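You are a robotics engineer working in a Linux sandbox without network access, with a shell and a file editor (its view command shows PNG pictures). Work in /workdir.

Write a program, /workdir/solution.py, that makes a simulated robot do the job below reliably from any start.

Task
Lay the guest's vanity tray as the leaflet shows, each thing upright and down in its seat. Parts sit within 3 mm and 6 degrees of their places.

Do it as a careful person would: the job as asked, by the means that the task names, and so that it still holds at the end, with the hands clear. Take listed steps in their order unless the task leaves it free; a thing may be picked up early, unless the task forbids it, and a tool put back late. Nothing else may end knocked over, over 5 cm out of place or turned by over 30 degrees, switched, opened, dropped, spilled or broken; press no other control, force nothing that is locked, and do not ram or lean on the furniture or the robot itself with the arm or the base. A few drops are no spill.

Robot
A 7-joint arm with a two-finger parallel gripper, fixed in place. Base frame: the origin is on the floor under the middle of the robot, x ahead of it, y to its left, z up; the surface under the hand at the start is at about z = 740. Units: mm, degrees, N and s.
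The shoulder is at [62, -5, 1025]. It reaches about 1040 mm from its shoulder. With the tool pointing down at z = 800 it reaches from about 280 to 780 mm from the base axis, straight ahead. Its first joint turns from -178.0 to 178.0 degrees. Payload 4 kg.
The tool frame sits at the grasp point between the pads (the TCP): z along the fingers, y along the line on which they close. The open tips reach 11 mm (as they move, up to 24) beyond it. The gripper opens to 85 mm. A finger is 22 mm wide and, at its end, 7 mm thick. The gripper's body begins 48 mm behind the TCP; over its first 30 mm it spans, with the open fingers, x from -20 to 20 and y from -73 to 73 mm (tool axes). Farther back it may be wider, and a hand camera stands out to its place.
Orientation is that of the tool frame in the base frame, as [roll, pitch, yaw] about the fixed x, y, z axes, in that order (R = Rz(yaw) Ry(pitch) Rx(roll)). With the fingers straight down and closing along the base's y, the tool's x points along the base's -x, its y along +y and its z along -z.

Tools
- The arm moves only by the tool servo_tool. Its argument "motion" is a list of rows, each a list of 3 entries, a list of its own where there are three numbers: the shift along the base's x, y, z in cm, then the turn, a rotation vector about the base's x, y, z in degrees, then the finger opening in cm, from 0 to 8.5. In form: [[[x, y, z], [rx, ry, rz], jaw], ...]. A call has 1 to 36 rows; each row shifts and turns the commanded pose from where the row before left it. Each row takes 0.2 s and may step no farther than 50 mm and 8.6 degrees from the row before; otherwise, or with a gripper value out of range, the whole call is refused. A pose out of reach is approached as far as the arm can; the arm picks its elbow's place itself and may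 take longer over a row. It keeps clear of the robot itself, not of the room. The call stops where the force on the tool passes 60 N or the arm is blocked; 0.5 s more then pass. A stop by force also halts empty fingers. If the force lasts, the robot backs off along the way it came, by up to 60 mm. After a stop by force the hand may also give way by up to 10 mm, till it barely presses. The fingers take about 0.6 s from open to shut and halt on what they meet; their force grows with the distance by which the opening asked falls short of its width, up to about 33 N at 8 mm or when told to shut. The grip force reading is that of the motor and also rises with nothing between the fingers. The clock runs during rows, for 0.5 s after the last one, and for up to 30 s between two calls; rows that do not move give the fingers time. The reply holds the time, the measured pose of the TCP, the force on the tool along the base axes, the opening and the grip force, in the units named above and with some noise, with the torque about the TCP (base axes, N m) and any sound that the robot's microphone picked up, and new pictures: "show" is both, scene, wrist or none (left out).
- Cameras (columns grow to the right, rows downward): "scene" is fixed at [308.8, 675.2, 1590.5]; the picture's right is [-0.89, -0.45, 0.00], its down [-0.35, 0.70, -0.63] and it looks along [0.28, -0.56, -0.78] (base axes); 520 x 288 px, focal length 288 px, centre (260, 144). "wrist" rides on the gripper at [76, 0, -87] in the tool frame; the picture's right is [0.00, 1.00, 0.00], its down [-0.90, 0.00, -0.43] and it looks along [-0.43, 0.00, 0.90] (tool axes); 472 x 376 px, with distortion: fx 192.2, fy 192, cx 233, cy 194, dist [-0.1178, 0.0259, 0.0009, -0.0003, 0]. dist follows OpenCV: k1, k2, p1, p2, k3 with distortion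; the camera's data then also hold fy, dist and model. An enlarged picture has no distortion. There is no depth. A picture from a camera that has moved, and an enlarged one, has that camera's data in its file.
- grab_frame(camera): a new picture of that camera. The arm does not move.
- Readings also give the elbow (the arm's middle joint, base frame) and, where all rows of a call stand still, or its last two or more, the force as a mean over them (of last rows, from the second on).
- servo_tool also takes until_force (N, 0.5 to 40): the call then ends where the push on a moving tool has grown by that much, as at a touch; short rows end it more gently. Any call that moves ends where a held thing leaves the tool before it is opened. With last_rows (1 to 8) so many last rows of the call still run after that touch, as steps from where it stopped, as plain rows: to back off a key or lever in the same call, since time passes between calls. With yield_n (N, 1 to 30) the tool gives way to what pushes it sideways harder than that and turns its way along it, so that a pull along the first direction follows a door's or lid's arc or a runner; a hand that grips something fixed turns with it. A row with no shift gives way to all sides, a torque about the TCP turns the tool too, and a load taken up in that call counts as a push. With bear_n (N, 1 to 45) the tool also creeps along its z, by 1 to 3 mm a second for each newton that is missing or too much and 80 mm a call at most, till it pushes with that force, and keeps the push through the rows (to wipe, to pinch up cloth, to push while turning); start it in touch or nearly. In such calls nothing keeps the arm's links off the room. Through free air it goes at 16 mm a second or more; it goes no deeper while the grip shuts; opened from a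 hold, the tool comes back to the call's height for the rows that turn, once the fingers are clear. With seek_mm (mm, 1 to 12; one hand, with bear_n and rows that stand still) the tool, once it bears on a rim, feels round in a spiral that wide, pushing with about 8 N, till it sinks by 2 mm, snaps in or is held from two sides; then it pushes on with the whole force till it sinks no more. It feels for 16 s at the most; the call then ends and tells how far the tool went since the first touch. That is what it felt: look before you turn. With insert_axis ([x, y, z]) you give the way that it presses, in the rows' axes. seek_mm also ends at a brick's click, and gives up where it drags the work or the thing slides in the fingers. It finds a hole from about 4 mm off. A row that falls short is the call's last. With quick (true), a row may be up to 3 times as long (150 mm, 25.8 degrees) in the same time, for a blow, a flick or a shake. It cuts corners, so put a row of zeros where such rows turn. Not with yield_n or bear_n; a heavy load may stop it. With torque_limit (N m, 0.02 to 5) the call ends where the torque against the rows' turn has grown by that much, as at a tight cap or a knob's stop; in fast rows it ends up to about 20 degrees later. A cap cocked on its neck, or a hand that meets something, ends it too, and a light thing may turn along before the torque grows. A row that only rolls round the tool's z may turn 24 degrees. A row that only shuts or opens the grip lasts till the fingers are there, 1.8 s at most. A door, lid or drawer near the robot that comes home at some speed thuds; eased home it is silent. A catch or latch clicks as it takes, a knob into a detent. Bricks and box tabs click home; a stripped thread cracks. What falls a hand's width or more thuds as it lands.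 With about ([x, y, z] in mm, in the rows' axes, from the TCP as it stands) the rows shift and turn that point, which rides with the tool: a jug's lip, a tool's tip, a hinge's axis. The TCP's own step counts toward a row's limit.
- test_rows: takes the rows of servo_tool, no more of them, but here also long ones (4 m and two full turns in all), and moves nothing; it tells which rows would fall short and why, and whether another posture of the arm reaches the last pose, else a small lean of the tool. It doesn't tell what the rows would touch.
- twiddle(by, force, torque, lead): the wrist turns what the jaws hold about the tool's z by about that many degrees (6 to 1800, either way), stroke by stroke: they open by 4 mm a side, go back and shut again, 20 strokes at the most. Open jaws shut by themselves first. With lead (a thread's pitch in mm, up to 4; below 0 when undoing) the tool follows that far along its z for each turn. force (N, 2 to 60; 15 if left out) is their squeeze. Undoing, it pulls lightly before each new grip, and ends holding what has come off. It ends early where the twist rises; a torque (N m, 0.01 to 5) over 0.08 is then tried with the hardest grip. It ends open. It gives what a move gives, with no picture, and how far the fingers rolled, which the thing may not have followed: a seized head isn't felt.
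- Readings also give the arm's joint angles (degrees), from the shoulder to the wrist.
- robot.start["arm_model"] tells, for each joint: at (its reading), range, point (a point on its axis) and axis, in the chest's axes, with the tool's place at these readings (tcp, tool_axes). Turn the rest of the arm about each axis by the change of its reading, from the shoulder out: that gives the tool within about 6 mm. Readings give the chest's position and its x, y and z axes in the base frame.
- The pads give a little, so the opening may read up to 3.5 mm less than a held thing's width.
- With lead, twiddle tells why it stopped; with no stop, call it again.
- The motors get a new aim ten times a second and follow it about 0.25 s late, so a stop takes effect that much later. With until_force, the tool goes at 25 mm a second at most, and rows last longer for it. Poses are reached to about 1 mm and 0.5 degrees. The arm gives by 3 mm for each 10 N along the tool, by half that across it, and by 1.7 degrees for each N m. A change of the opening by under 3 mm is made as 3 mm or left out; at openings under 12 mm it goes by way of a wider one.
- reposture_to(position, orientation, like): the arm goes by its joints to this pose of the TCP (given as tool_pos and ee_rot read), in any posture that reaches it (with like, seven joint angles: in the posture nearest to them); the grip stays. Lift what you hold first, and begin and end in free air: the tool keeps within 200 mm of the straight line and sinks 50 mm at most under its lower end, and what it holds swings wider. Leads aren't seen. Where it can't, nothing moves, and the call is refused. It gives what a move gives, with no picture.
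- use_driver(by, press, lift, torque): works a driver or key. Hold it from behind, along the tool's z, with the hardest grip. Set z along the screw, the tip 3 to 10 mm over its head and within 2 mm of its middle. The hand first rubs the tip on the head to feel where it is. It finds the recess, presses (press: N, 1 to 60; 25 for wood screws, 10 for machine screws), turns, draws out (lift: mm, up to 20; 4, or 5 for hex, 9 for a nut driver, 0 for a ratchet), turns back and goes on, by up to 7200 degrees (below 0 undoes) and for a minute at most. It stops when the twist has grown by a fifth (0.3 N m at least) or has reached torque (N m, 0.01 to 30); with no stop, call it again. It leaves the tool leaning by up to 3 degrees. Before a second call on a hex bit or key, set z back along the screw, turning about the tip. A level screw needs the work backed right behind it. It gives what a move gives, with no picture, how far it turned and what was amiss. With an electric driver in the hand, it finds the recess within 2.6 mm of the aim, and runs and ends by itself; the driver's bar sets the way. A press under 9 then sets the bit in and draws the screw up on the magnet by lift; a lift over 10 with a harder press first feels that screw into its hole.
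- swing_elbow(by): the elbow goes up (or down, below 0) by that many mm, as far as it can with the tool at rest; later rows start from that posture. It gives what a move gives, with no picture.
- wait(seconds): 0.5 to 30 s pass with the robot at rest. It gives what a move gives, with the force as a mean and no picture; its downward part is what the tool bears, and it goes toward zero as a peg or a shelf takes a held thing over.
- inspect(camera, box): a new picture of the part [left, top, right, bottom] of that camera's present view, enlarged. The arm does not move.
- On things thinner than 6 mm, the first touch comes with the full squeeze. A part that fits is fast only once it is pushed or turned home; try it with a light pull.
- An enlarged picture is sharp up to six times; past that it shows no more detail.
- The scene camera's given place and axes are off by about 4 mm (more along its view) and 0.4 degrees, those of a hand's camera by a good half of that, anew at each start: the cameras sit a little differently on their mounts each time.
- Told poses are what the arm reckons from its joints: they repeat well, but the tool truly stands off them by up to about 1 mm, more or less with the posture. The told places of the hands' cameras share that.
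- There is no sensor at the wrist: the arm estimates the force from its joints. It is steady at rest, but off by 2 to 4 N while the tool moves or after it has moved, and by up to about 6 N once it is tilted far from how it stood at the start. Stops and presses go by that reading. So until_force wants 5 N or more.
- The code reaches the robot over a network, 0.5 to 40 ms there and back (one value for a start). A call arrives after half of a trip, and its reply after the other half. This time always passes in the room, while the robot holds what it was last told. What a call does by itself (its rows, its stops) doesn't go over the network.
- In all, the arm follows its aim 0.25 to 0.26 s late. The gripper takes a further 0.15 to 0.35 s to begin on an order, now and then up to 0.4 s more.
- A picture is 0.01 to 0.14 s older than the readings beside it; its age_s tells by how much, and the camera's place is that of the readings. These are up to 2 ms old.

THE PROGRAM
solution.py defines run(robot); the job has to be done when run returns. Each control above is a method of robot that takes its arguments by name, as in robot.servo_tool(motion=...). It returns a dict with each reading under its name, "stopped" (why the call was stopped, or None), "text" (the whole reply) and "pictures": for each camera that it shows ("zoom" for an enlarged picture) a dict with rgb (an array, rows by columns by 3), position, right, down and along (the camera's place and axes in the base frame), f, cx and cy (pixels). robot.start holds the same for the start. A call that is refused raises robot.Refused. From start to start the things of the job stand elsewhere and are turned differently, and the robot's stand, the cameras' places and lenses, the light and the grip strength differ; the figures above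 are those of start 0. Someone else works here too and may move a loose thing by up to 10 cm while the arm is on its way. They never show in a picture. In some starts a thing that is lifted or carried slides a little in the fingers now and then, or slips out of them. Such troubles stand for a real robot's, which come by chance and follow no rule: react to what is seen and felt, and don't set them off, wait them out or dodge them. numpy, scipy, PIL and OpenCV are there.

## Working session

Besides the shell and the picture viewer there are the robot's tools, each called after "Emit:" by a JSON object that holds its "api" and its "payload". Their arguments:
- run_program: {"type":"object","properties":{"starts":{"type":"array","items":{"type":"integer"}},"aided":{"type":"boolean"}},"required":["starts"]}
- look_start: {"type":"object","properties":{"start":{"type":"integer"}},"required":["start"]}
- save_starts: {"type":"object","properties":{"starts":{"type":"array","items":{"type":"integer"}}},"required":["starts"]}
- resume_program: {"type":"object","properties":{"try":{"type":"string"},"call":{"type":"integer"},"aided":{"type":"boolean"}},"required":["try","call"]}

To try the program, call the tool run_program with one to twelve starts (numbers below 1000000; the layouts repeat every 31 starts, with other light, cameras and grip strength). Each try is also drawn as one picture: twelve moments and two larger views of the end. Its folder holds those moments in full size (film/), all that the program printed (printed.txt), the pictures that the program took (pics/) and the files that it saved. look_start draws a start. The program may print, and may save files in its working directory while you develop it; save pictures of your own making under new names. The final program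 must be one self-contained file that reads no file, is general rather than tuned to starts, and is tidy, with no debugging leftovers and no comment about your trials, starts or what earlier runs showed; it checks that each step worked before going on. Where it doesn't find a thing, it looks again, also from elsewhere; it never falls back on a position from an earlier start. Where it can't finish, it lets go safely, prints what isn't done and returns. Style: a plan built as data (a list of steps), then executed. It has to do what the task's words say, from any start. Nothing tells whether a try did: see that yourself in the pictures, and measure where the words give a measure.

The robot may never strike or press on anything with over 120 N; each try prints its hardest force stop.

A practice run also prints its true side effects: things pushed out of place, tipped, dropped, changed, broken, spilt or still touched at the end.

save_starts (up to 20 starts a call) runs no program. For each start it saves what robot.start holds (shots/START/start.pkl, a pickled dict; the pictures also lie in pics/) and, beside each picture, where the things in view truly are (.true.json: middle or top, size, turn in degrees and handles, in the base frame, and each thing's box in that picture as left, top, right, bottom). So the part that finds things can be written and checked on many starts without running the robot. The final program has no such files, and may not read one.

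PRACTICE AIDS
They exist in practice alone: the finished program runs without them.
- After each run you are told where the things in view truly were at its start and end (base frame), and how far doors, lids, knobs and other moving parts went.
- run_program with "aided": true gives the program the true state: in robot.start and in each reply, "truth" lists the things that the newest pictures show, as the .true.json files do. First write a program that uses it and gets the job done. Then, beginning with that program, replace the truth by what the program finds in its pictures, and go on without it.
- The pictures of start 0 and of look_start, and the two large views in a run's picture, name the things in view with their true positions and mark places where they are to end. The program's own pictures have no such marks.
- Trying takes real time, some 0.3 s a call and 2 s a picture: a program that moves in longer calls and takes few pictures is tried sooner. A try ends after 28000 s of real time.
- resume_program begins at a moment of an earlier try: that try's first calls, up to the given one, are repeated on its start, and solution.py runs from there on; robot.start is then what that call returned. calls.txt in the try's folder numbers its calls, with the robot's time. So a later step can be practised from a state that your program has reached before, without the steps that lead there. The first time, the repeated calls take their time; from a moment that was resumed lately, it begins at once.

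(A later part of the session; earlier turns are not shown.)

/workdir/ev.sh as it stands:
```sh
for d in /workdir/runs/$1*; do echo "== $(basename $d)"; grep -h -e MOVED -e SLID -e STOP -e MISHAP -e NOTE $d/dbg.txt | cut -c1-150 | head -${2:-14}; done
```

```bash
cd /workdir; cat dev/m5_world.py
```

```text
# ---------------------------------------------------------------- knowing what stands where

SURVEY = [(520, azimuth) for azimuth in (-20, 10, 40)]
WIDER_SURVEY = [(600, -35), (600, 55), (400, 55), (400, 10), (400, -35), (650, 10)]
WIDE_BOX = [63, 40, 403, 310]
FOUND = 1.2             # the merit from which a thing counts as spotted
WRONG_COLOUR = -0.6     # the colour match below which a thing is not there


class World:
    """The poses of the things, and the looks that keep them up to date."""

    def __init__(self, robot, arm):
        self.robot, self.arm = robot, arm
        self.scene, self.wrist = (Camera(name, robot.start["pictures"][name]) for name in ("scene", "wrist"))
        self.mount = inverse(arm.hand) @ self.picture_of(self.wrist, self.wrist.lens).told
        self.table = None       # the table top's outline
        self.places = {}        # name: pose
        self.laid = {}          # name: pose in the tray's frame, of the parts that are in their seats
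        self.vague = set()      # parts that have fallen or sit askew, and are yet to be measured
        self.spots = []         # free, level places to set a part down
        self.bumps = []         # points where a finger met something unseen

    def note(self, name, place):
        self.places[name] = place
        if name == TRAY:
            self.places.update({part: place @ local for part, local in self.laid.items()})

    def middle_of(self, name):
        return carry(self.places[name], THINGS[name].middle)

    def stands(self, name):
        """Whether a part is known to stand upright on the table or on a tray's floor."""
        return name not in self.vague and tilt_of(self.places[name]) < 1 and self.places[name][2, 3] < TABLE_Z + 8

    def seat_of(self, step, yaw=0.0):
        return self.places[step.base] @ flat(*step.seat, yaw)

    def room(self, points, but=()):
        """How far points are from the floor and from the known things but some."""
        feet = [carry(self.places[name], THINGS[name].hull)[:, 2].min() for name in but if name in self.places]
        gap = points[:, 2] - min([FLOORS["slate"]] + feet)
        for bump in self.bumps:
            gap = np.minimum(gap, np.linalg.norm(points - bump, axis=1) - 5)
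        for name, place in self.places.items():
            local = carry(inverse(place), points)
            if name not in but and np.linalg.norm(local - THINGS[name].middle, axis=1).min() < THINGS[name].radius + 60:
                for solid in THINGS[name].solids:
                    gap = np.minimum(gap, solid.distance(local) - (20 if name == LEAFLET else 0))
        return gap

    def neighbours(self, name):
        """The parts within a finger's reach of this one that have nothing in them, the nearest first."""
        hull, gaps = carry(self.places[name], THINGS[name].hull), {}
        for other in set(STEPS) & set(self.places) - self.vague - {name} - {STEPS[part].base for part in self.laid}:
            gaps[other] = min(solid.distance(carry(inverse(self.places[other]), hull)).min() for solid in THINGS[other].solids)
        return sorted((other for other in gaps if gaps[other] < 40), key=gaps.get)

    # -------- pictures

    def picture_of(self, camera, data):
        return Picture(camera, data, self.arm.hand, self.arm.opening)

    def zoom(self, camera, box):
        return self.picture_of(camera, self.robot.inspect(camera=camera.name, box=box)["pictures"]["zoom"])

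    def look_at(self, points, margin=30.0):
        """A picture from the hand that takes in these points."""
        lens, local = self.wrist.lens, carry(inverse(self.arm.hand @ self.mount), points)
        depth = np.maximum(local[:, 2:], 30)
        pixels = np.vstack([[lens["cx"], lens["cy"]] + lens["f"] * (local[:, :2] + m) / depth for m in (-margin, margin)])
        size = np.array(lens["rgb"].shape[1::-1])
        half = size * np.clip((np.ptp(pixels, axis=0) / size).max(), 0.36, 0.74) / 2
        middle = np.clip((pixels.min(0) + pixels.max(0)) / 2, half + 20, size - half - 20)
        return self.zoom(self.wrist, [int(v) for v in (*(middle - half), *(middle + half))])

    def look_at_thing(self, name, margin=30.0):
        return self.look_at(carry(self.places[name], THINGS[name].hull), margin)

    def view_from(self, radius, azimuth):
        self.arm.withdraw()
        self.arm.go(pose(turn(0, 0, azimuth) @ [radius, 0, 1020], tool_axes(azimuth, 20)), 45, within_mm=10)
        return self.zoom(self.wrist, WIDE_BOX)

    def views_of(self, name, twists, margin):
        """Slanting pictures of a thing from several sides, beginning with the nearest."""
        self.arm.withdraw()
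        middle, pictures = self.middle_of(name), []
        outward = turn(0, 0, bearing(pose(middle)))
        for turned in sorted(twists, reverse=bool(twist(self.arm.hand) > 0)):
            for lean in range(0, 51, 5):
                axes = outward @ turn(0, -lean, 0) @ tool_axes(turned)
                back, lens = -axes @ self.mount[:3, 2], axes @ self.mount[:3, 3]
                hand = pose(middle + back * (TRAVEL_Z + lens[2] - middle[2]) / back[2] - lens, axes)
                if in_reach(hand) and self.room(carry(hand, hand_points(85)[0])).min() > 15:
                    self.arm.go(hand, within_mm=10)
                    pictures.append(self.look_at_thing(name, margin))
                    break
        if len(pictures) < 2:
            raise Mishap(f"the {name} cannot be viewed from two sides")
        return pictures

    # -------- searching

    def spot_all(self, pictures, names, fallen=False, allowed=None):
        """Finds things in pictures, the surest first, so that no two take the same place."""
        def best(name):
            found = [pair for picture in pictures for pair in spot(
                picture, name, self.places, allowed or (lambda points: within(self.table, points, 8)), fallen)]
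            return max(found, key=lambda pair: pair[0], default=(0.0, None))

        first = {name: best(name) for name in names}
        for name in sorted(first, key=lambda name: -first[name][0]):
            merit, place = first[name]
            if merit > FOUND and any(np.linalg.norm((place - other)[:2, 3]) < 50 for other in self.places.values()):
                merit, place = best(name)
            if merit > FOUND:
                self.note(name, place)

    def search(self, pictures, names, fallen):
        """Looks for things in the pictures, and from elsewhere for those that do not show."""
        self.spot_all(pictures, names, fallen)
        for view in WIDER_SURVEY:
            missing = [name for name in names if name not in self.places]
            if missing:
                self.spot_all([self.view_from(*view)], missing, fallen)

    def survey(self):
        """Finds the table, the leaflet, the tray and the parts, and learns how the hand's camera sits."""
        self.places = {}
        picture = self.picture_of(self.scene, self.scene.lens)
        self.table = table_outline(picture)
        self.spot_all([picture], [LEAFLET])
        pictures = [self.view_from(*view) for view in SURVEY]
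        self.search(pictures, [TRAY] + [step.part for step in PLAN], False)
        if TRAY not in self.places:
            raise Mishap("the tray does not show")
        self.spots = free_spots(pictures)
        self.note(TRAY, calibrate(self.views_of(TRAY, (-80, 0, 80), 15), self.places[TRAY], self.places))

    def take_stock(self):
        """After a mishap, finds out anew where everything is."""
        pictures = [self.view_from(*view) for view in SURVEY]
        if TRAY not in self.places or not any(self.measure(picture, TRAY, 5) for picture in pictures):
            for name in [TRAY, *self.laid]:
                self.places.pop(name, None)
            self.search(pictures, [TRAY], False)
            if TRAY not in self.places:
                raise Mishap("the tray does not show")
        self.spots = free_spots(pictures)
        for name in set(self.places) - {TRAY, LEAFLET} - set(self.laid) - self.vague:
            nearest = min(pictures, key=lambda p: np.linalg.norm(p.project(self.middle_of(name)) - p.centre))
            if not self.measure(nearest, name, 4):
                del self.places[name]
        self.review([step for step in PLAN if step.part in self.laid or step.part not in self.places])
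        missing = [step.part for step in PLAN if step.part not in self.places]
        self.search(pictures, missing, True)
        self.vague.update(missing)

    # -------- measuring

    def measure(self, picture, name, spread):
        """Measures a thing at rest near its known place; tells whether it is there."""
        round_one = not THINGS[name].period and tilt_of(self.places[name]) < 10
        turned = 0 if round_one else min(spread, 50 * spread / THINGS[name].radius)
        fit = fit_edges([picture], name, self.places[name], (spread, spread, 0, 0, 0, turned), self.places)
        match = colour_match([picture], name, fit.pose, self.places)
        there = match > WRONG_COLOUR and fit.quality > (0.45 if match > 0.15 else 0.7)
        if there:
            self.note(name, fit.pose)
        return there

    def floor_under(self, picture, name):
        """The height of what a part stands on, told by the colour round its foot."""
        place = self.places[name]
        ring = carry(place, Solid.ring(np.add(THINGS[name].solids[0].outline, 5), 3)[0])
        pixels = picture.project(ring[~picture.hidden(ring, self.places)])
        columns, rows = np.round(pixels[picture.inside(pixels)]).astype(int).T
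        odds = {colour: picture.odds(colour)[rows, columns].sum() for colour in FLOORS}
        odds["slate"] *= 2
        return FLOORS[max(odds, key=odds.get)] if max(odds.values()) > 3 else place[2, 3]

    def sight(self, name, spread):
        """Looks at a part again, and follows it if it has been moved."""
        picture = self.look_at_thing(name)
        if not self.measure(picture, name, spread):
            before, stood = self.middle_of(name), self.stands(name)
            del self.places[name]
            picture = self.zoom(self.wrist, WIDE_BOX)
            self.spot_all([picture], [name], not stood, lambda points: np.linalg.norm(points - before, axis=-1) < 140)
            if name not in self.places:
                raise Mishap(f"the {name} is gone from its place")
        if self.stands(name):
            lift = self.floor_under(picture, name) - self.places[name][2, 3]
            if abs(lift) > 0.3:
                self.places[name] = shifted(self.places[name], lift * UP)
                self.measure(picture, name, 3)

    def trace(self, name):
        """Measures, from all sides, a part that may lie any way."""
        thing, before = THINGS[name], self.middle_of(name)
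        pictures = self.views_of(name, (-125, -45, 45, 125), 60)
        guesses = [self.places[name]] + [place for picture in pictures for _, place in spot(
            picture, name, self.places, lambda points: np.linalg.norm(points - before, axis=-1) < thing.radius + 25, True)[:3]]
        fit = fit_any_way(pictures, name, guesses, self.places)
        if fit.quality < 0.5:
            del self.places[name]
            raise Mishap(f"the {name} cannot be made out")
        place = tidied(name, fit.pose)
        floor = min(FLOORS.values(), key=lambda z: abs(z - place[2, 3]))
        if tilt_of(place) < 3 and abs(floor - place[2, 3]) < 2.5:
            place = thing.resting(*carry(place, thing.middle)[:2], floor, turn(0, 0, yaw_of(place)))
        self.places[name] = place
        self.vague.discard(name)

    def review(self, steps):
        """Views the tray from two sides, and keeps as laid only those of these parts that are down in their seats."""
        pictures = self.views_of(TRAY, (-80, 80), 25)
        fits = [fit_edges([picture], TRAY, self.places[TRAY], (3, 3, 0.7, 0.15, 0.15, 1), self.places) for picture in pictures]
        if min(fit.quality for fit in fits) < 0.4:
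            raise Mishap("the tray is gone from its place")
        tray = np.mean([fit.pose for fit in fits], 0)
        self.note(TRAY, flat(*tray[:2, 3], TABLE_Z, yaw_of(tray)))
        for picture, fit in zip(pictures, fits):
            picture.told = self.places[TRAY] @ inverse(fit.pose) @ picture.told
        for step in steps:
            covered = any(other.base == step.part and other.part in self.laid for other in PLAN)
            if not covered and not self.seated(pictures, step):
                self.laid.pop(step.part, None)
                self.vague.add(step.part)

    def seated(self, pictures, step):
        """Notes a part as laid if the pictures show it in its seat, and not rather above it."""
        name, thing = step.part, THINGS[step.part]
        if step.base != TRAY and step.base not in self.laid:
            return False
        seat, turned = self.seat_of(step), 1 if thing.period else 0
        snug = fit_edges(pictures, name, seat, (step.play / 2, step.play / 2, 0, 0, 0, turned), self.places)
        free = fit_edges(pictures, name, shifted(seat, 3 * UP), (3, 3, 4, 4, 4, 2 * turned), self.places)
        if colour_match(pictures, name, snug.pose, self.places) < WRONG_COLOUR or max(snug.quality, free.quality) < 0.5:
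            self.places.pop(name, None)
            return False
        raised = carry(free.pose - seat, thing.middle)[2] > 2.5 and free.score > snug.score + 0.1
        self.places[name] = free.pose if raised or snug.quality < 0.5 else snug.pose
        return self.accept(step)

    def accept(self, step):
        """Notes a part as laid if its measured pose is that of its seat."""
        if step.base != TRAY and step.base not in self.laid:
            return False
        seat, thing = self.seat_of(step), THINGS[step.part]
        off = inverse(seat) @ self.places[step.part]
        x, y, z = carry(off, thing.middle) - thing.middle
        if np.hypot(x, y) > 2.6 or z > 2.2 or tilt_of(off) > 5 or (thing.period and abs(wrap(yaw_of(off), thing.period)) > 5):
            return False
        self.places[step.part] = seat @ flat(*np.clip([x, y], -step.play, step.play), 0, yaw_of(off))
        self.laid[step.part] = inverse(self.places[TRAY]) @ self.places[step.part]
        self.vague.discard(step.part)
        return True
```

```bash
cd /workdir; cat dev/m6_job.py
```

```text
# ---------------------------------------------------------------- choosing a grasp

@dataclass
class Grasp:
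    grip: np.ndarray    # the hand's pose in the part's frame
    width: float        # the part's width between the fingers
    opening: float      # the opening on the way down
    target: np.ndarray  # the part's pose when it is let go


def seat_grip(step, heading, lean):
    """The hand's pose in the frame of a part that is to go into its seat."""
    axes = tool_axes(heading, lean)
    back = min((THINGS[step.part].height - step.tips) / 2, 15)
    height = step.tips + 11 * abs(axes[2, 0]) - back * axes[2, 2]
    return pose(height * UP - (tip_reach(step.width) - back) * axes[:, 2], axes)


def crowding(world, hand, opening, but):
    """The cost of bringing the hand straight down to a pose."""
    if not in_reach(hand) or not in_reach(at_height(hand, TRAVEL_Z)):
        return np.inf
    points, margins = hand_points(opening)
    points = carry(hand, points)
    gap = (world.room(np.vstack([points + rise * UP for rise in (0, 15, 35, 60)]), but) - np.tile(margins, 4)).min()
    return max(6 - gap, 0) + 20 * max(-gap, 0) + abs(twist(hand)) / 60 + max(abs(twist(hand)) - 100, 0) / 10


def best_opening(world, hand, width, but):
    """The cost of taking a part with the hand at this pose, and the opening for it."""
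    return min((crowding(world, hand, min(width + extra, 85), but) + (24 - extra) / 5, min(width + extra, 85))
               for extra in (24, 12))


def grasp_for_seat(world, step):
    """The grasp with the most room at both ends, the least lean and the best view of the seat; None if none will do."""
    thing, place = THINGS[step.part], world.places[step.part]
    headings = (step.across - 90, step.across + 90) if thing.period else range(0, 360, 15)
    seat = world.seat_of(step)
    foot = carry(seat, Solid.ring(thing.solids[0].outline, 8)[0] + (step.depth + 1) * UP)
    screens = {name: p for name, p in world.places.items() if name not in (step.part, step.base)}
    options = []
    for lean in (0, 5, 10, 15, 20, 25, 30, 35, -10, -20):
        takes, puts = [], []
        for heading in headings:
            grip = seat_grip(step, heading, lean)
            takes.append((*best_opening(world, place @ grip, step.width, [step.part]), heading))
            hidden = hidden_from((seat @ grip @ world.mount)[:3, 3], foot, screens).mean()
            puts.append((crowding(world, seat @ grip, step.width + 8, [step.part, step.base]) + 15 * hidden, heading))
        (take_cost, opening, heading), (put_cost, put_heading) = min(takes), min(puts)
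        options.append((take_cost + put_cost + abs(lean) / 3,
                        Grasp(seat_grip(step, heading, lean), step.width, opening, world.seat_of(step, put_heading - heading))))
    cost, grasp = min(options, key=lambda pair: pair[0])
    return grasp if cost < 60 else None


def resting_place(world, name, grip, width, tilts):
    """The cost and the pose of the best free spot for a part in this grip; `tilts` gives each tilt its cost."""
    thing, options = THINGS[name], [(np.inf, None)]
    source = (world.places[name] if name in world.places else world.arm.hand)[:3, 3]
    lean = np.degrees(np.arctan2(grip[2, 0], -grip[2, 2]))
    for x, y, z in world.spots:
        distance = np.hypot(x - source[0], y - source[1]) / 100 + abs(np.hypot(x, y) - 560) / 30
        for tilt, penalty in tilts.items():
            for turned in range(-135, 136, 45) if abs(wrap(lean + tilt)) <= 75 else ():
                axes = tool_axes(bearing(flat(x, y, z)) + turned, lean + tilt) @ grip[:3, :3].T
                target = thing.resting(x, y, z, axes)
                cost = penalty + distance + abs(wrap(lean + tilt)) / 10 + 5 * unit(target[:2, 3]) @ axes[:2, 2]
                if cost < options[-1][0] and world.room(carry(target, thing.hull) + 15 * UP, [name]).min() > 10:
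                    cost += crowding(world, target @ grip, min(width + 12, 85), [name])
                    if cost < options[-1][0]:
                        options.append((cost, target))
    return options[-1]


def grips_round(thing, headings):
    """Grips on a part from all sides: for each side, the width, the cost of each tilt at release, and the grips by depth."""
    for solid, heading, lean in product(thing.solids[-2:], headings, range(-180, 180, 15)):
        centre, axes = (solid.z0 + solid.z1) / 2 * UP, tool_axes(heading, lean)
        along, across = np.broadcast_to(solid.outline, 2)[::1 if heading % 180 == 0 else -1]
        tipping = np.degrees(np.arctan2(along, centre[2]))
        tilts = {0: 0, 90: 45, -90: 45, **{tilt: 10 + abs(tilt) / 2 for tilt in (-45, -30, -15, 15, 30, 45) if abs(tilt) < 0.65 * tipping}}
        if across < 41:
            yield 2 * across, tilts, {back: pose(centre - (tip_reach(2 * across) - back) * axes[:, 2], axes) for back in (14, 9, 5, 2, -5)}


def grasp_for_table(world, name):
    """A grasp that takes a part from wherever it lies to a free spot, upright or a step nearer to that."""
    thing, place = THINGS[name], world.places[name]
    takes = []
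    for width, tilts, grips in grips_round(thing, range(0, 360, 90 if thing.period or tilt_of(place) > 10 else 30)):
        for back, grip in grips.items():
            _, slope, steepness = (place @ grip)[2, :3]
            if steepness < -0.45 and abs(slope) < 0.65:
                cost, opening = best_opening(world, place @ grip, width, [])
                cost += crowding(world, place @ grip, width, [name]) + (14 - back) + 10 * (1 + steepness) + 150 / width
                takes.append((cost, opening, grip, width, tilts))
    options = [(160, None)]
    for take_cost, opening, grip, width, tilts in sorted(takes, key=lambda take: take[0]):
        if take_cost < options[-1][0]:
            cost, target = resting_place(world, name, grip, width, tilts)
            if take_cost + cost < options[-1][0]:
                options.append((take_cost + cost, Grasp(grip, width, opening, target)))
    return options[-1][1]


def grasp_by_edges(world, name):
    """A grasp across the long edges of a thin part that lies on its face."""
    place, middle = world.places[name], world.middle_of(name)
    options = [(60, None)]
    for side in (1, -1):
        axes = tool_axes(yaw_of(place) + 90 - 90 * side, side * np.degrees(np.arcsin(place[2, 0])))
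        body = (carry(place, THINGS[name].hull) - middle) @ axes
        width = np.ptp(body[:, 1])
        hand = pose(middle + (body[:, 2].max() - 1 - tip_reach(width)) * axes[:, 2], axes)
        cost, opening = best_opening(world, hand, width, [name])
        if cost < options[-1][0]:
            options.append((cost, Grasp(inverse(place) @ hand, width, opening, None)))
    return options[-1][1]


# ---------------------------------------------------------------- the job

THIN = 10.0     # a part thinner than this shows the camera only its edge, and hides how it slides in the fingers


class Job:
    def __init__(self, robot):
        self.arm = Arm(robot)
        self.world = World(robot, self.arm)
        self.part = None    # the part that was taken last

    def approach(self, name, grasp):
        """Brings the open fingers down round a part, looking again on the way; tells whether it stayed in its place."""
        arm, world, planned = self.arm, self.world, self.world.places[name]
        hand = planned @ grasp.grip
        tips = carry(hand, hand_points(grasp.opening)[0])[:, 2].min()
        clear = carry(planned, THINGS[name].hull)[:, 2].max() - tips + 8
        arm.withdraw()
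        arm.jaw = grasp.opening
        for rise in (max(TRAVEL_Z - hand[2, 3], clear), clear):
            hand = world.places[name] @ grasp.grip
            arm.go(at_height(hand, hand[2, 3] + rise))
            before = world.middle_of(name)
            world.sight(name, 5)
            change = inverse(planned) @ world.places[name]
            if np.linalg.norm(change[:3, 3]) > 14 or np.linalg.norm(rotvec(change[:3, :3])) > 12:
                return False
        if np.linalg.norm(world.middle_of(name) - before) > 3:
            return False
        hand = world.places[name] @ grasp.grip
        if arm.miss(shifted(hand, clear * UP)) > 2.5:
            arm.go(shifted(hand, clear * UP), 10)
        if arm.glide(hand, 5, until_force=8) and arm.miss(hand) > 3:
            world.bumps += list(carry(arm.hand, hand_points(arm.opening)[0][:18]))
            world.vague.add(name)
            raise Mishap(f"the fingers met something on the way to the {name}")
        return True

    def take(self, name, grasp):
        """Closes the fingers, which centre and square the part, and checks that they hold it."""
        arm, world = self.arm, self.world
        arm.grip(grasp.width - 10)
        if not -4.5 < arm.opening - grasp.width < 2.5:
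            world.vague.add(name)
            raise Mishap(f"the fingers did not close on the {name}")
        off = inverse(world.places.pop(name) @ grasp.grip) @ arm.hand
        self.part, arm.held = name, inverse(grasp.grip @ pose(off[:3, 3] * [1, 0, 1], turn(0, rotvec(off[:3, :3])[1], 0)))
        world.laid.pop(name, None)
        world.bumps = []

    def carry_over(self, goal, least):
        """Carries the held part to at least so far above a pose of the hand, and no higher than it must."""
        arm = self.arm
        points = np.vstack([carry(arm.held, THINGS[self.part].hull), hand_points(arm.opening)[0]])
        for z in np.arange(max(arm.hand[2, 3] + 25, goal[2, 3] + least), 1000, 8):
            start, end = at_height(arm.aim, z), at_height(goal, z)
            at = arm.way(start, end)[0]
            if all(self.world.room(carry(at(share), points)).min() > 18 for share in np.linspace(0, 1, 40)):
                break
        arm.go(start, 15)
        arm.go(end, 28)

    def let_go(self):
        """Opens the fingers and draws them up clear of the part."""
        arm = self.arm
        place, arm.held = arm.hand @ arm.held, None
        self.world.places[self.part] = place
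        arm.grip(arm.opening + 10)
        if arm.opening > arm.jaw + 2:
            arm.grip(arm.opening + 10)
        tips = carry(arm.hand, hand_points(arm.opening)[0])[:, 2].min()
        arm.rise_to(arm.hand[2, 3] + carry(place, THINGS[self.part].hull)[:, 2].max() - tips + 15, 12)
        arm.jaw = 85.0

    def set_down(self, target):
        """Sets the held part down on a free spot."""
        arm = self.arm
        goal = target @ inverse(arm.held)
        try:
            self.carry_over(goal, 25)
            arm.go(shifted(goal, 15 * UP), 12, until_force=10)
        except Mishap:
            self.world.spots = [spot for spot in self.world.spots if np.linalg.norm((spot - target[:3, 3])[:2]) > 60]
            raise
        arm.press(goal, 6)
        self.let_go()
        if tilt_of(target) < 1:
            self.world.places[self.part] = target
        else:
            self.world.vague.add(self.part)

    def free_hand(self):
        """Gets rid of what the fingers hold without dropping it, and lifts the hand."""
        arm = self.arm
        if arm.held is not None:
            arm.withdraw()
            grip = inverse(arm.held)
            target = resting_place(self.world, self.part, grip, arm.opening, {0: 0, 90: 45, -90: 45})[1]
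            if target is None:
                arm.glide(shifted(arm.aim, (TABLE_Z - arm.aim[2, 3]) * UP), 5, until_force=8)
                self.let_go()
                self.world.vague.add(self.part)
            else:
                self.set_down(target)
        elif arm.hand[2, 3] < TRAVEL_Z - 20:
            arm.grip(max(arm.opening + 10, arm.jaw))
        arm.withdraw()
        arm.jaw = 85.0

    def tip_over(self, step):
        """Changes from a thin part's edges to its faces: the fingers point upward, and it falls onto the lower one."""
        arm, by_edges = self.arm, self.arm.held
        outward, axes = flat(0, 0, 0, bearing(arm.hand)), tool_axes(-90 if by_edges[1, 2] * by_edges[2, 2] > 0 else 90)
        hanging = outward @ pose((560, 0, 1020), axes)
        arm.rise_to(TRAVEL_Z, 15)
        arm.go(hanging, 28, within_mm=10)
        arm.go(outward @ pose((780, 0, 1100), turn(0, -115, 0) @ axes), 15, within_mm=10)
        arm.held = None
        arm.grip(arm.opening + 8)
        arm.grip(0)
        if arm.opening > step.width / 2:
            arm.held = inverse(pose(tip_reach(step.width) * UP, tool_axes(0))) if arm.opening < THIN else by_edges
        arm.go(hanging, 15, within_mm=10)

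    def measure_held(self, picture, taken):
        """Measures how the part sits in the fingers: as it was taken, slid down, or slid and turned."""
        name, hand = self.part, self.arm.hand
        spreads = {(1.2, 0.6, 0.6, 0, 0, 0.3): 0, (3, 0.6, 6, 0, 0, 0.3): 0.03, (5, 1, 7, 1, 10, 1): 0.18}
        if self.arm.opening < THIN:
            spreads = {(0, 0.6, 0, 0, 0, 0.5): 0}
        fits = [(fit_edges([picture], name, hand @ taken, spread, self.world.places, hand), doubt) for spread, doubt in spreads.items()]
        fit = max(fits, key=lambda pair: pair[0].score - pair[1])[0]
        if fit.quality < 0.4:
            raise Mishap(f"the {name} does not show in the fingers")
        self.arm.held = inverse(hand) @ fit.pose

    def aim(self, step, taken):
        """Measures the held part and the tray in one picture; gives the hand's pose that seats the part."""
        arm, world, thing = self.arm, self.world, THINGS[step.part]
        picture = world.look_at(np.vstack([carry(arm.hand @ arm.held, thing.hull), carry(world.seat_of(step), thing.hull)]), 40)
        self.measure_held(picture, taken)
        world.places[step.part] = arm.hand @ arm.held
        there = world.measure(picture, TRAY, 2) or world.measure(picture, TRAY, 6)
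        yaw = yaw_of(inverse(world.seat_of(step)) @ world.places.pop(step.part))
        if not there:
            raise Mishap("the tray is gone from its place")
        return world.seat_of(step, np.round(yaw / thing.period) * thing.period if thing.period else yaw) @ inverse(arm.held)

    def line_up(self, step, taken):
        """Hovers just over the seat till the held part is in line with it; gives the hand's pose that seats the part."""
        arm, goal = self.arm, self.aim(step, taken)
        for _ in range(3):
            arm.glide(shifted(goal, (step.depth + (10 if step.width < THIN else 5)) * UP), 5, until_force=10)
            goal = self.aim(step, taken)
            if arm.miss(shifted(goal, (arm.hand - goal)[2, 3] * UP)) < 1.2:
                break
        return goal

    def put(self, step, grasp):
        """Brings the held part over its seat, lines it up, and lowers it till it is down."""
        arm, taken = self.arm, self.arm.held
        self.carry_over(grasp.target @ inverse(taken), step.depth + 14)
        for attempt in range(4):
            goal = self.line_up(step, taken)
            tips = carry(goal, hand_points(arm.opening)[0][:18])
            spare = min((rise for rise in np.arange(0, 9, 0.5) if self.world.room(tips + rise * UP).min() > 1), default=9)
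            if spare:
                arm.glide(shifted(goal, spare * UP), 2.5, until_force=8)
            else:
                arm.press(goal, 8)
            if (arm.hand - goal)[2, 3] > spare + 2:
                goal = self.aim(step, taken)
                short = (arm.hand - goal)[2, 3] - spare
                if 2 < short < step.depth - 2:
                    arm.press(shifted(arm.aim, -short * UP), 15)
                elif short > 2 and attempt:
                    arm.feel_in(10)
            short = (arm.hand - goal)[2, 3] - spare
            if short < (step.depth - 3 if step.width < THIN or step.tight or attempt == 3 else 2.2):
                if spare > 2:
                    self.let_sink(goal)
                return
            arm.rise_to(goal[2, 3] + step.depth + 8, 5)
        raise Mishap(f"the {step.part} does not go into its seat")

    def let_sink(self, goal):
        """Where the fingers cannot follow a part into its seat, lets it down and centres it with a second pinch."""
        arm = self.arm
        seat, width, arm.held = goal @ arm.held, arm.opening, None
        arm.grip(width + 6)
        arm.grip(width - 3)
        arm.held = inverse(arm.hand) @ seat

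    def tamp(self, step):
        """Presses a part home with the shut finger tips."""
        arm = self.arm
        arm.grip(0)
        top = carry(self.world.seat_of(step), THINGS[step.part].height * UP)
        goal = shifted(arm.aim, top - carry(arm.aim, tip_reach(0) * UP))
        arm.go(shifted(goal, 10 * UP), 10)
        arm.press(goal, 25)
        arm.rise_to(goal[2, 3] + 15)
        arm.jaw = 85.0

    def move_aside(self, name):
        """Works a part toward standing upright on a free spot; tells whether there is room to take it."""
        world = self.world
        on_its_face = STEPS[name].width < THIN and abs(world.places[name][2, 1]) > 0.64
        grasp = grasp_by_edges(world, name) if on_its_face else grasp_for_table(world, name)
        if grasp and self.approach(name, grasp):
            self.take(name, grasp)
            if on_its_face:
                self.tip_over(STEPS[name])
                self.free_hand()
            else:
                self.set_down(grasp.target)
        return grasp is not None

    def lay(self, step):
        """Works on a step: stands its part up or makes room for it if need be, seats it, and checks."""
        world, name = self.world, step.part
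        for _ in range(8):
            if name not in world.places:
                raise Mishap(f"the {name} does not show")
            if name in world.vague:
                world.trace(name)
                if world.accept(step):
                    return
            grasp = grasp_for_seat(world, step) if world.stands(name) else None
            if grasp is None:
                if not any(self.move_aside(part) for part in [name, *world.neighbours(name)]):
                    world.vague.add(name)
                    raise Mishap(f"there is no room to take the {name}")
            elif self.approach(name, grasp):
                self.take(name, grasp)
                self.put(step, grasp)
                self.let_go()
                if step.tight:
                    self.tamp(step)
                world.laid[name] = inverse(world.places[TRAY]) @ world.places[name]
                world.review([step])
                if name in world.laid:
                    return
        raise Mishap(f"the {name} could not be seated")


def run(robot):
    job = Job(robot)
    world, failures, shaken = job.world, dict.fromkeys([TRAY] + [step.part for step in PLAN], 0), False
    surveyed = checked = False
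    while failures[TRAY] < 4:
        subject = TRAY
        try:
            if shaken:
                job.free_hand()
            if not surveyed:
                world.survey()
            elif shaken:
                world.take_stock()
            surveyed, shaken = True, False
            steps = [step for step in PLAN if step.part not in world.laid and failures[step.part] < 6
                     and (step.base == TRAY or step.base in world.laid)]
            if steps:
                subject, checked = steps[0].part, False
                job.lay(steps[0])
            elif not checked:
                world.review([step for step in PLAN if step.part in world.laid])
                checked = True
            else:
                break
        except (Mishap, robot.Refused) as mishap:
            print(f"Trouble: {mishap}.")
            failures[subject] += 1
            shaken = True
    job.free_hand()
    undone = [step.part for step in PLAN if step.part not in world.laid]
    print(f"Not laid: {', '.join(undone)}." if undone else "The tray is laid.")
```

```bash
cd /workdir; cat dev/hooks.py dev/drops.py dev/lib.py dev/t_end.py dev/show.py; cat seg.sh; ls runs | tail -30
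```

```text
# ======== development hooks
import pickle as _pk, time as _tm
_LOG = []; _F = open('dbg.txt', 'w'); _ST = {'t': 0, 'truth': {}, 'n': 0, 'job': None}
def _p(*a):
    print(*a, file=_F); _F.flush()
def _r(v, n=1): return np.round(np.asarray(v, float), n).tolist()
def _ps(p): return f"{_r(p[:3,3])} yaw {yaw_of(p):.1f} tilt {tilt_of(p):.1f}"
def _truth(r):
    j = _ST['job']
    for t in r.get('truth') or []:
        n = t['name']; o = _ST['truth'].get(n); held = j is not None and j.arm.held is not None and j.part == n
        if o and (np.abs(np.subtract(o['centre'], t['centre'])).max() > 1.5 or abs(o['tilt'] - t['tilt']) > 1):
            small = np.abs(np.subtract(o['centre'], t['centre'])).max() < 8 and t['tilt'] < 3
            _p('      TRUTH' if held or small else '      MOVED', n, t['centre'], 'yaw', t['yaw'], 'tilt', t['tilt'], t['foot_top_z'], 'was', o['centre'])
        _ST['truth'][n] = t
        if held and np.linalg.norm(np.subtract(t['centre'], _ST['hand'][:3, 3])) < 45:
            c = carry(inverse(_ST['hand']), t['centre']); o = _ST.get('inhand')
            if o is not None and o[0] == n and np.linalg.norm(c - o[1]) > 2.2: _p('      SLID', n, _r(c - o[1]), 'tilt', t['tilt'], 'was', o[2])
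            _ST['inhand'] = (n, c, t['tilt'])
    if j is not None and j.arm.held is None: _ST['inhand'] = None
class _Rob:
    def __init__(s, r): s.r = r; s.start = r.start; s.Refused = r.Refused; _truth(r.start)
    def __getattr__(s, k):
        def f(**kw):
            r = getattr(s.r, k)(**kw); _ST['n'] += 1
            if 'tool_pos' in r:
                m = kw.get('motion'); _ST['hand'] = pose(r['tool_pos'], Rotation.from_euler('xyz', r['ee_rot'], degrees=True).as_matrix())
                _p(f"  #{_ST['n']} t={r['t']:.0f}", len(m) if m else k, *[f'{a[:5]}={b}' for a, b in kw.items() if a != 'motion' and m], _r(r['tool_pos']), _r(r['ee_rot']), 'F', _r(r['force']), 'op', r['opening'], 'J' + ','.join(str(int(a)) for a in r['joint angles']), (r['stopped'] or '')[:17], r.get('sound') or '')
                if 'out of reach' in r['text']: _p('      STOP short', r['text'].split('out of reach')[1][:130].split('\n')[0])
                if k == 'reposture_to': _p('   NOTE reposture')
                if r['stopped'] and 'as much as was asked' not in r['stopped']: _p('      STOP', r['stopped'])
            else:
                _p(f"  #{_ST['n']} pic", len(_LOG))
                j = _ST['job']; a = j.arm; w = j.world
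                _LOG.append(dict(pic=list(r['pictures'].values())[0], cam=kw['camera'], hand=a.hand, opening=a.opening, truth=r.get('truth'), places=dict(w.places), laid=dict(w.laid), held=a.held, part=j.part, offset=w.wrist.offset, tint=w.wrist.tint, fits=[], n=_ST['n'], stack=list(_ST['stack']), spots=list(w.spots), table=w.table))
            _truth(r)
            return r
        return f
_fit0 = fit_edges
def fit_edges(pictures, name, guess, spread, others, frame=None):
    f = _fit0(pictures, name, guess, spread, others, frame)
    if not _ST.get('quiet'):
        d = inverse(guess) @ f.pose
        _p(f"      fit {name} {tuple(round(float(s),1) if s%1 else int(s) for s in spread)} q={f.quality:.2f}/{f.score:.2f} {_ps(f.pose)} by {_r((f.pose-guess)[:3,3])}")
        for v in _LOG[::-1]:
            if any(v['pic']['rgb'] is p.rgb for p in pictures):
                v['fits'].append((name, f.pose, f.quality, guess, tuple(spread), dict(others), frame))
    return f
_spot0 = spot
def spot(picture, name, *a, **k):
    _ST['quiet'] = 1; r = _spot0(picture, name, *a, **k); _ST['quiet'] = 0
    if r and r[0][0] > 0.9: _p(f"      spot {name} {r[0][0]:.2f} {_ps(r[0][1])}")
    return r
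_ST['stack'] = []
def _wrapped(f, name):
    def g(*a, **k):
        _p(name, *[x.part if isinstance(x, Step) else x for x in a if isinstance(x, (Step, str))])
        _ST['stack'].append(name)
        try: r = f(*a, **k)
        except Mishap as m:
            if not getattr(m, 'seen', 0): _p('MISHAP', name, m); m.seen = 1
            raise
        finally: _ST['stack'].pop()
        if isinstance(r, (bool, np.bool_)) and not r: _p('   NOTE', name, 'false', *[x.part if isinstance(x, Step) else x for x in a if isinstance(x, (Step, str))])
        if name.startswith('grasp'): _p('   NOTE no grasp' if r is None else f"   {'NOTE' if name[-1]=='e' else '->'} lean {np.degrees(np.arctan2(r.grip[2,0],-r.grip[2,2])):.0f} opening {r.opening} target {'' if r.target is None else _ps(r.target)}")
        return r
    return g
for _c, _ns in ((World, ('survey', 'take_stock', 'trace', 'review', 'seated')), (Job, ('approach', 'take', 'put', 'let_go', 'lay', 'set_down', 'free_hand', 'tip_over', 'move_aside', 'tamp', 'let_sink'))):
    for _n in _ns: setattr(_c, _n, _wrapped(getattr(_c, _n), _n))
grasp_for_seat = _wrapped(grasp_for_seat, 'grasp_for_seat'); grasp_for_table = _wrapped(grasp_for_table, 'grasp_for_table'); grasp_by_edges = _wrapped(grasp_by_edges, 'grasp_by_edge')
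_init0 = Job.__init__
def _init(self, robot): _init0(self, robot); _ST['job'] = self
Job.__init__ = _init
_run0 = run
def run(robot):
    t = _tm.process_time()
    try: _run0(_Rob(robot))
    finally:
        _p('END cpu', round(_tm.process_time() - t, 1))
        for v in _LOG:
            v['pic'] = dict(v['pic']); v['pic']['rgb'] = cv2.imencode('.png', v['pic']['rgb'])[1]
        _pk.dump(_LOG, open('log.pkl', 'wb'))


# ======== development: drops made on purpose, to practise the recovery
_DROP = dict(parts=None, p=0.5, far=0.0, tilt=45)
_put1 = Job.put
def _put(self, step, grasp):
    arm = self.arm
    if 'rng' not in _ST: _ST['rng'] = np.random.default_rng(int(abs(self.world.places[TRAY][0, 3]) * 7 + _DROP.get('seed', 0))); _ST['dropped'] = set()
    rng = _ST['rng']; name = step.part
    if name not in _ST['dropped'] and (_DROP['parts'] is None or any(n in name for n in _DROP['parts'])):
        _ST['dropped'].add(name)
        if rng.random() < _DROP['p']:
            h = rng.uniform(30, 65); a = rng.uniform(0, 2 * np.pi); t = rng.uniform(0, _DROP['tilt']) * (rng.random() < 0.8) * ('strip' not in name or _DROP.get('striptilt', 0))
            if rng.random() < _DROP['far']:
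                goal = grasp.target @ inverse(arm.held); share = rng.uniform(0.3, 1)
                z = max(arm.hand[2, 3], goal[2, 3]) + 100
                arm.rise_to(z); arm.go(arm.way(arm.aim, at_height(goal, z))[0](share), within_mm=10); t = 0
                pts = np.vstack([carry(arm.held, THINGS[name].hull), hand_points(arm.opening)[0]])
                while self.world.room(carry(shifted(arm.aim, -5 * UP), pts)).min() > 30: arm.aim = shifted(arm.aim, -5 * UP)
                g, arm.aim = arm.aim, arm.hand; arm.go(g, within_mm=10)
            else:
                arm.rise_to(arm.hand[2, 3] + h, 15)
                ax = arm.aim[:3, :3] @ ([np.sign(np.cos(a)), 0, 0] if 'strip' in name else [np.cos(a), np.sin(a), 0])
                g = pose(arm.aim[:3, 3], turn(*(t * ax)) @ arm.aim[:3, :3])
                if not in_reach(g): g = pose(arm.aim[:3, 3], turn(*(-t * ax)) @ arm.aim[:3, :3])
                if in_reach(g): arm.go(g, within_mm=10)
            _p('   NOTE DROP', name, 'h', round(h), 'tilt', round(t))
            arm.held = None; arm.grip(arm.opening + (25 if t else 4)); arm.send([arm.aim] * 3)
            raise Mishap('dropped on purpose')
    return _put1(self, step, grasp)
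Job.put = _put
import glob,pickle,time
for _f in ('m0_head','m1_geo','m2_things','m3_vision','m4_arm','m5_world','m6_job'):
    exec(compile(open(f'/workdir/dev/{_f}.py').read(),f'/workdir/dev/{_f}.py','exec'))
def draw(pic,items,others={},k=2):
    im=cv2.resize(pic.rgb[:,:,::-1],None,fx=k,fy=k,interpolation=cv2.INTER_CUBIC)
    for n,p in items:
        P,uv,nn=pic.edges(n,p,{a:b for a,b in others.items() if a!=n})
        if len(P)==0: continue
        o,s=pic.ridges(uv,nn,4,3); ok=(s*np.exp(-.5*(o/.8)**2)).max(1)>.2
        for a,g in zip(uv,ok): cv2.circle(im,tuple(np.round((a+.5)*k-.5).astype(int)),1 if k>1 else 0,(0,255,0) if g else (0,0,255),-1)
    return im
def grid(ims,cols,out):
    h=max(i.shape[0] for i in ims); w=max(i.shape[1] for i in ims); M=np.zeros((h*((len(ims)+cols-1)//cols),w*cols,3),np.uint8)
    for k,i in enumerate(ims): M[k//cols*h:k//cols*h+i.shape[0],k%cols*w:k%cols*w+i.shape[1]]=i
    cv2.imwrite('/workdir/v/'+out,M)
def load6(f):
    L=pickle.load(open(f,'rb')); T={t['name']:t for v in L for t in v['truth']}
    cams={'scene':Camera('scene',L[0]['pic']),'wrist':Camera('wrist',L[1]['pic'])}
    P=[(v['tag'],Picture(cams[v['cam']],v['pic'],pose(v['p'],v['R']),v['opening'])) for v in L]
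    return P,{n:flat(*t['centre'][:2],t['foot_top_z'][0],t['yaw']) for n,t in T.items()}

def loadrun(d):
    L=pickle.load(open(f'/workdir/runs/{d}/log.pkl','rb')); P=[]
    for v in L:
        v['pic']['rgb']=cv2.imdecode(v['pic']['rgb'],1)
        c=Camera(v['cam'],v['pic'])
        if v['cam']=='wrist': c.offset=v['offset']; c.tint=v['tint']
        v['P']=Picture(c,v['pic'],v['hand'],v['opening'])
        v['T']={t['name']:t for t in v['truth'] or []}
    return L
from lib import *
import sys,os,re
# true end poses against the seats, from the last truth of each logged run
for d in sorted(glob.glob('/workdir/runs/'+sys.argv[1]+'*')):
    L=pickle.load(open(d+'/log.pkl','rb')); T={t['name']:t for v in L for t in v['truth'] or []}
    t=open(d+'/dbg.txt').read(); tr=flat(*T[TRAY]['centre'][:2],740,T[TRAY]['yaw']); P={TRAY:tr}; out=[]
    for s in PLAN:
        P[s.part]=P[s.base]@flat(*s.seat); e=carry(inverse(P[s.part]),T[s.part]['centre'])-THINGS[s.part].middle
        out.append('%.1f/%.0f%s'%(np.hypot(*e[:2]),e[2],'' if T[s.part]['tilt']<2 else '!%d'%T[s.part]['tilt']))
    print(os.path.basename(d),' '.join(out),'seeks',t.count('seek_'),'takes',t.count('\ntake '),t.split('\n')[-2])
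from lib import *
import sys
# show.py k cols run:idx,idx ...   (r: raw)
k=float(sys.argv[1]); ims=[]
for a in sys.argv[3:]:
  run_,idx=a.split(':'); L=loadrun(run_)
  for i in idx.split(','):
    raw=i.endswith('r'); v=L[int(i.rstrip('r'))]; best={}
    for f in v['fits']:
        if f[0] not in best or f[2]>best[f[0]][2]+.04: best[f[0]]=f
    oth=dict(v['places']); oth.update({n:f[1] for n,f in best.items()})
    im=draw(v['P'],[] if raw else [(n,f[1]) for n,f in best.items()],oth,k=k)
    cv2.putText(im,run_[4:]+':'+i,(5,22),0,.7,(255,255,255),2); ims.append(im)
grid(ims,int(sys.argv[2]),'a.png')
# seg.sh run "start pattern" nlines
grep -v KEYS /workdir/runs/$1/dbg.txt | grep -m${4:-1} -A$3 "$2" | cut -c1-190
010_start11
010_start12
010_start13
010_start14
010_start15
010_start9
011_start1
011_start11
011_start12
011_start13
011_start14
011_start15
012_start12
013_start1
013_start12
013_start14
013_start15
013_start16
013_start17
013_start18
013_start19
014_start0
014_start2
014_start3
014_start4
015_start4
016_start5
016_start6
016_start7
016_start8
```

```bash
cd /workdir; bash ev.sh 016 40; cat runs/016_start5/printed.txt; cat runs/016_start7/printed.txt
```

```text
== 016_start5
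   NOTE DROP soap rest h 57 tilt 34
      MOVED soap rest [528.0, 404.0, 756.0] yaw -97.0 tilt 0 [744.0, 768.0] was [521.0, 401.0, 817.0]
MISHAP lay dropped on purpose
   NOTE seated false soap rest
   NOTE DROP lotion miniature h 49 tilt 4
      MOVED lotion miniature [567.0, -166.0, 786.0] yaw -78.0 tilt 6 [744.0, 828.0] was [570.0, -167.0, 834.0]
      MOVED lotion miniature [573.0, -165.0, 785.0] yaw -79.0 tilt 3 [744.0, 827.0] was [567.0, -166.0, 786.0]
MISHAP lay dropped on purpose
   NOTE seated false lotion miniature
   NOTE DROP cotton jar h 63 tilt 44
      MOVED cotton jar [686.0, -217.0, 768.0] yaw -3.0 tilt 90 [734.0, 802.0] was [670.0, -263.0, 851.0]
MISHAP lay dropped on purpose
   NOTE seated false cotton jar
   NOTE lean -90 opening 71.8 target [474.9, -430.8, 763.7] yaw -136.1 tilt 90.0
      MOVED cotton jar [447.0, -408.0, 764.0] yaw 44.0 tilt 90 [732.0, 796.0] was [451.0, -405.0, 764.0]
      MOVED cotton jar [445.0, -410.0, 764.0] yaw 44.0 tilt 90 [733.0, 795.0] was [447.0, -408.0, 764.0]
   NOTE lean 75 opening 71.8 target [456.7, -398.6, 746.1] yaw -46.1 tilt 15.0
   NOTE reposture
   NOTE lean -135 opening 71.8 target [480.6, -49.2, 763.7] yaw -155.5 tilt 90.0
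      MOVED cotton jar [453.0, -403.0, 776.0] yaw 30.0 tilt 180 [740.0, 812.0] was [451.0, -405.0, 781.0]
      MOVED cotton jar [445.0, -42.0, 764.0] yaw 84.0 tilt 90 [730.0, 798.0] was [445.0, -45.0, 764.0]
   NOTE reposture
   NOTE lean 45 opening 71.8 target [450.0, -405.0, 740.0] yaw 43.9 tilt 0.0
MISHAP approach the cotton jar is gone from its place
   NOTE seated false cotton jar
   NOTE lean -90 opening 71.8 target [460.5, -395.2, 763.7] yaw -134.6 tilt 90.0
   NOTE lean 60 opening 71.8 target [435.0, -370.0, 740.0] yaw 0.4 tilt 0.0
   NOTE approach false cotton jar
   NOTE lean 60 opening 71.8 target [435.0, -370.0, 740.0] yaw 0.4 tilt 0.0
   NOTE approach false cotton jar
   NOTE lean 60 opening 71.8 target [435.0, -370.0, 740.0] yaw 0.4 tilt 0.0
   NOTE approach false cotton jar
   NOTE lean 60 opening 71.8 target [435.0, -370.0, 740.0] yaw 0.4 tilt 0.0
   NOTE approach false cotton jar
   NOTE lean 60 opening 71.8 target [435.0, -370.0, 740.0] yaw 0.4 tilt 0.0
   NOTE approach false cotton jar
   NOTE lean 60 opening 71.8 target [435.0, -370.0, 740.0] yaw 0.4 tilt 0.0
   NOTE approach false cotton jar
   NOTE lean 60 opening 71.8 target [435.0, -370.0, 740.0] yaw 0.4 tilt 0.0
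   NOTE approach false cotton jar
== 016_start6
   NOTE reposture
   NOTE lean 0 opening 85 target [465.0, 535.0, 740.0] yaw 52.9 tilt 0.0
   NOTE DROP guest soap h 42 tilt 43
      MOVED guest soap [484.0, 539.0, 756.0] yaw -151.0 tilt 0 [740.0, 772.0] was [476.0, 537.0, 805.0]
MISHAP lay dropped on purpose
   NOTE seated false guest soap
   NOTE DROP lotion miniature h 56 tilt 35
      MOVED lotion miniature [576.0, -128.0, 757.0] yaw 76.0 tilt 90 [740.0, 774.0] was [604.0, -162.0, 845.0]
MISHAP lay dropped on purpose
   NOTE seated false lotion miniature
   NOTE lean -60 opening 43.0 target [440.0, -40.0, 740.0] yaw -51.0 tilt 0.0
      MOVED lotion miniature [578.0, -133.0, 759.0] yaw 66.0 tilt 89 [740.0, 777.0] was [576.0, -127.0, 757.0]
      MOVED lotion miniature [447.0, -46.0, 782.0] yaw 72.0 tilt 4 [740.0, 824.0] was [445.0, -43.0, 782.0]
      MOVED cotton jar [655.0, -246.0, 780.0] yaw -98.0 tilt 0 [744.0, 816.0] was [662.0, -276.0, 780.0]
   NOTE approach false cotton jar
   NOTE DROP cotton jar h 41 tilt 7
      MOVED cotton jar [661.0, -249.0, 780.0] yaw -96.0 tilt 0 [744.0, 816.0] was [658.0, -247.0, 821.0]
MISHAP lay dropped on purpose
   NOTE seated false cotton jar
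   NOTE DROP jar stopper h 45 tilt 0
      MOVED jar stopper [577.0, -254.0, 759.0] yaw -100.0 tilt 0 [744.0, 774.0] was [573.0, -262.0, 805.0]
MISHAP lay dropped on purpose
   NOTE seated false jar stopper
   NOTE DROP pumice stone h 40 tilt 0
      MOVED pumice stone [512.0, -194.0, 758.0] yaw -103.0 tilt 0 [744.0, 772.0] was [512.0, -195.0, 798.0]
MISHAP lay dropped on purpose
   NOTE seated false pumice stone
   NOTE DROP rinsing cup h 46 tilt 35
      MOVED rinsing cup [669.0, -136.0, 781.0] yaw -128.0 tilt 88 [740.0, 821.0] was [694.0, -184.0, 838.0]
      MOVED rinsing cup [596.0, -259.0, 772.0] yaw 62.0 tilt 90 [733.0, 812.0] was [669.0, -136.0, 781.0]
MISHAP lay dropped on purpose
      MOVED rinsing cup [582.0, -281.0, 772.0] yaw -114.0 tilt 90 [740.0, 804.0] was [596.0, -259.0, 772.0]
   NOTE reposture
   NOTE seated false rinsing cup
   NOTE lean -45 opening 80 target [640.0, -200.0, 744.0] yaw 161.0 tilt 0.0
== 016_start7
      STOP stopped in row 13: the held thing left the tool; the commanded pose is now the measured one
MISHAP put the part slipped out of the fingers
   NOTE seated false divider strip
   NOTE lean 0 opening 29.4 target [445.0, -375.0, 740.0] yaw -44.2 tilt 0.0
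      SLID divider strip [-0.0, -0.3, 4.6] tilt 0 was 3
      STOP stopped in row 7: the held thing left the tool; the commanded pose is now the measured one
MISHAP put the part slipped out of the fingers
   NOTE seated false guest soap
   NOTE lean 105 opening 85 target [546.0, 438.4, 765.0] yaw 132.1 tilt 90.0
   NOTE lean 45 opening 85 target [535.0, 450.0, 744.0] yaw 43.5 tilt 0.0
   NOTE reposture
      MOVED guest soap [638.0, 239.0, 766.0] yaw -92.0 tilt 180 [750.0, 782.0] was [639.0, 238.0, 771.0]
   NOTE DROP lotion miniature h 33 tilt 31
      MOVED lotion miniature [609.0, -17.0, 757.0] yaw -63.0 tilt 90 [739.0, 775.0] was [582.0, -33.0, 821.0]
      MOVED lotion miniature [608.0, -15.0, 757.0] yaw -63.0 tilt 89 [738.0, 775.0] was [609.0, -17.0, 757.0]
MISHAP lay dropped on purpose
   NOTE seated false lotion miniature
   NOTE lean 90 opening 50.2 target [505.7, -308.3, 752.7] yaw -39.0 tilt 90.0
   NOTE lean 75 opening 43.0 target [480.0, -340.0, 740.0] yaw 96.0 tilt 0.0
      MOVED lotion miniature [482.0, -339.0, 753.0] yaw 139.0 tilt 89 [734.0, 771.0] was [480.0, -341.0, 753.0]
      STOP stopped in row 19: the held thing left the tool; the commanded pose is now the measured one
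MISHAP set_down the part slipped out of the fingers
   NOTE reposture
   NOTE seated false lotion miniature
   NOTE reposture
MISHAP lay the lotion miniature does not show
   NOTE seated false lotion miniature
MISHAP lay the lotion miniature does not show
   NOTE seated false lotion miniature
MISHAP lay the lotion miniature does not show
   NOTE seated false lotion miniature
MISHAP lay the lotion miniature does not show
   NOTE seated false lotion miniature
   NOTE reposture
      SLID jar stopper [-1.1, -0.6, 5.6] tilt 2 was 0
      MOVED jar stopper [633.0, 130.0, 828.0] yaw -59.0 tilt 7 [810.0, 847.0] was [636.0, 130.0, 829.0]
   NOTE DROP rinsing cup h 55 tilt 14
      MOVED rinsing cup [716.0, 73.0, 774.0] yaw 10.0 tilt 99 [735.0, 814.0] was [682.0, -17.0, 843.0]
      MOVED rinsing cup [719.0, 81.0, 768.0] yaw -30.0 tilt 90 [736.0, 800.0] was [716.0, 73.0, 774.0]
MISHAP lay dropped on purpose
== 016_start8
   NOTE DROP divider strip h 53 tilt 0
      MOVED divider strip [472.0, 384.0, 762.0] yaw 161.0 tilt 0 [744.0, 780.0] was [472.0, 386.0, 816.0]
MISHAP lay dropped on purpose
   NOTE seated false divider strip
   NOTE DROP soap rest h 50 tilt 27
      MOVED soap rest [471.0, 491.0, 756.0] yaw -107.0 tilt 0 [744.0, 768.0] was [453.0, 490.0, 808.0]
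MISHAP lay dropped on purpose
   NOTE seated false soap rest
   NOTE DROP guest soap h 46 tilt 11
      MOVED guest soap [567.0, 449.0, 760.0] yaw -103.0 tilt 0 [744.0, 776.0] was [562.0, 450.0, 807.0]
MISHAP lay dropped on purpose
   NOTE seated false guest soap
   NOTE DROP cotton jar h 62 tilt 38
      MOVED cotton jar [668.0, -159.0, 781.0] yaw -68.0 tilt 2 [744.0, 818.0] was [655.0, -150.0, 848.0]
MISHAP lay dropped on purpose
   NOTE reposture
   NOTE seated false cotton jar
   NOTE DROP jar stopper h 64 tilt 34
      MOVED jar stopper [569.0, -179.0, 759.0] yaw -77.0 tilt 0 [744.0, 774.0] was [569.0, -178.0, 827.0]
MISHAP lay dropped on purpose
   NOTE reposture
   NOTE seated false jar stopper
      MOVED pumice stone [521.0, -156.0, 758.0] yaw -69.0 tilt 0 [744.0, 772.0] was [470.0, -144.0, 758.0]
   NOTE approach false pumice stone
      SLID pumice stone [0.9, -0.4, 2.0] tilt 0 was 0
   NOTE seated false pumice stone
   NOTE seated false pumice stone
   NOTE lean 0 opening 60.0 target [390.0, 240.0, 740.0] yaw -144.0 tilt 0.0
      STOP stopped in row 10: the held thing left the tool; the commanded pose is now the measured one
MISHAP set_down the part slipped out of the fingers
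   NOTE seated false pumice stone
   NOTE lean 75 opening 85 target [556.7, -118.3, 753.0] yaw -14.2 tilt 30.0
      MOVED pumice stone [552.0, -134.0, 758.0] yaw -15.0 tilt 0 [744.0, 772.0] was [556.0, -125.0, 767.0]
      SLID pumice stone [-0.4, -0.7, 2.1] tilt 0 was 0
Trouble: dropped on purpose.
Trouble: dropped on purpose.
Trouble: dropped on purpose.
Trouble: the cotton jar is gone from its place.
Trouble: the cotton jar could not be seated.
Trouble: the jar stopper is gone from its place.
Trouble: dropped on purpose.
Trouble: the jar stopper does not go into its seat.
Trouble: the jar stopper does not go into its seat.
Trouble: the jar stopper does not go into its seat.
Trouble: the jar stopper does not go into its seat.
Trouble: dropped on purpose.
Not laid: jar stopper.
Trouble: the part slipped out of the fingers.
Trouble: the part slipped out of the fingers.
Trouble: dropped on purpose.
Trouble: the part slipped out of the fingers.
Trouble: the lotion miniature does not show.
Trouble: the lotion miniature does not show.
Trouble: the lotion miniature does not show.
Trouble: the lotion miniature does not show.
Trouble: dropped on purpose.
Not laid: lotion miniature.
```

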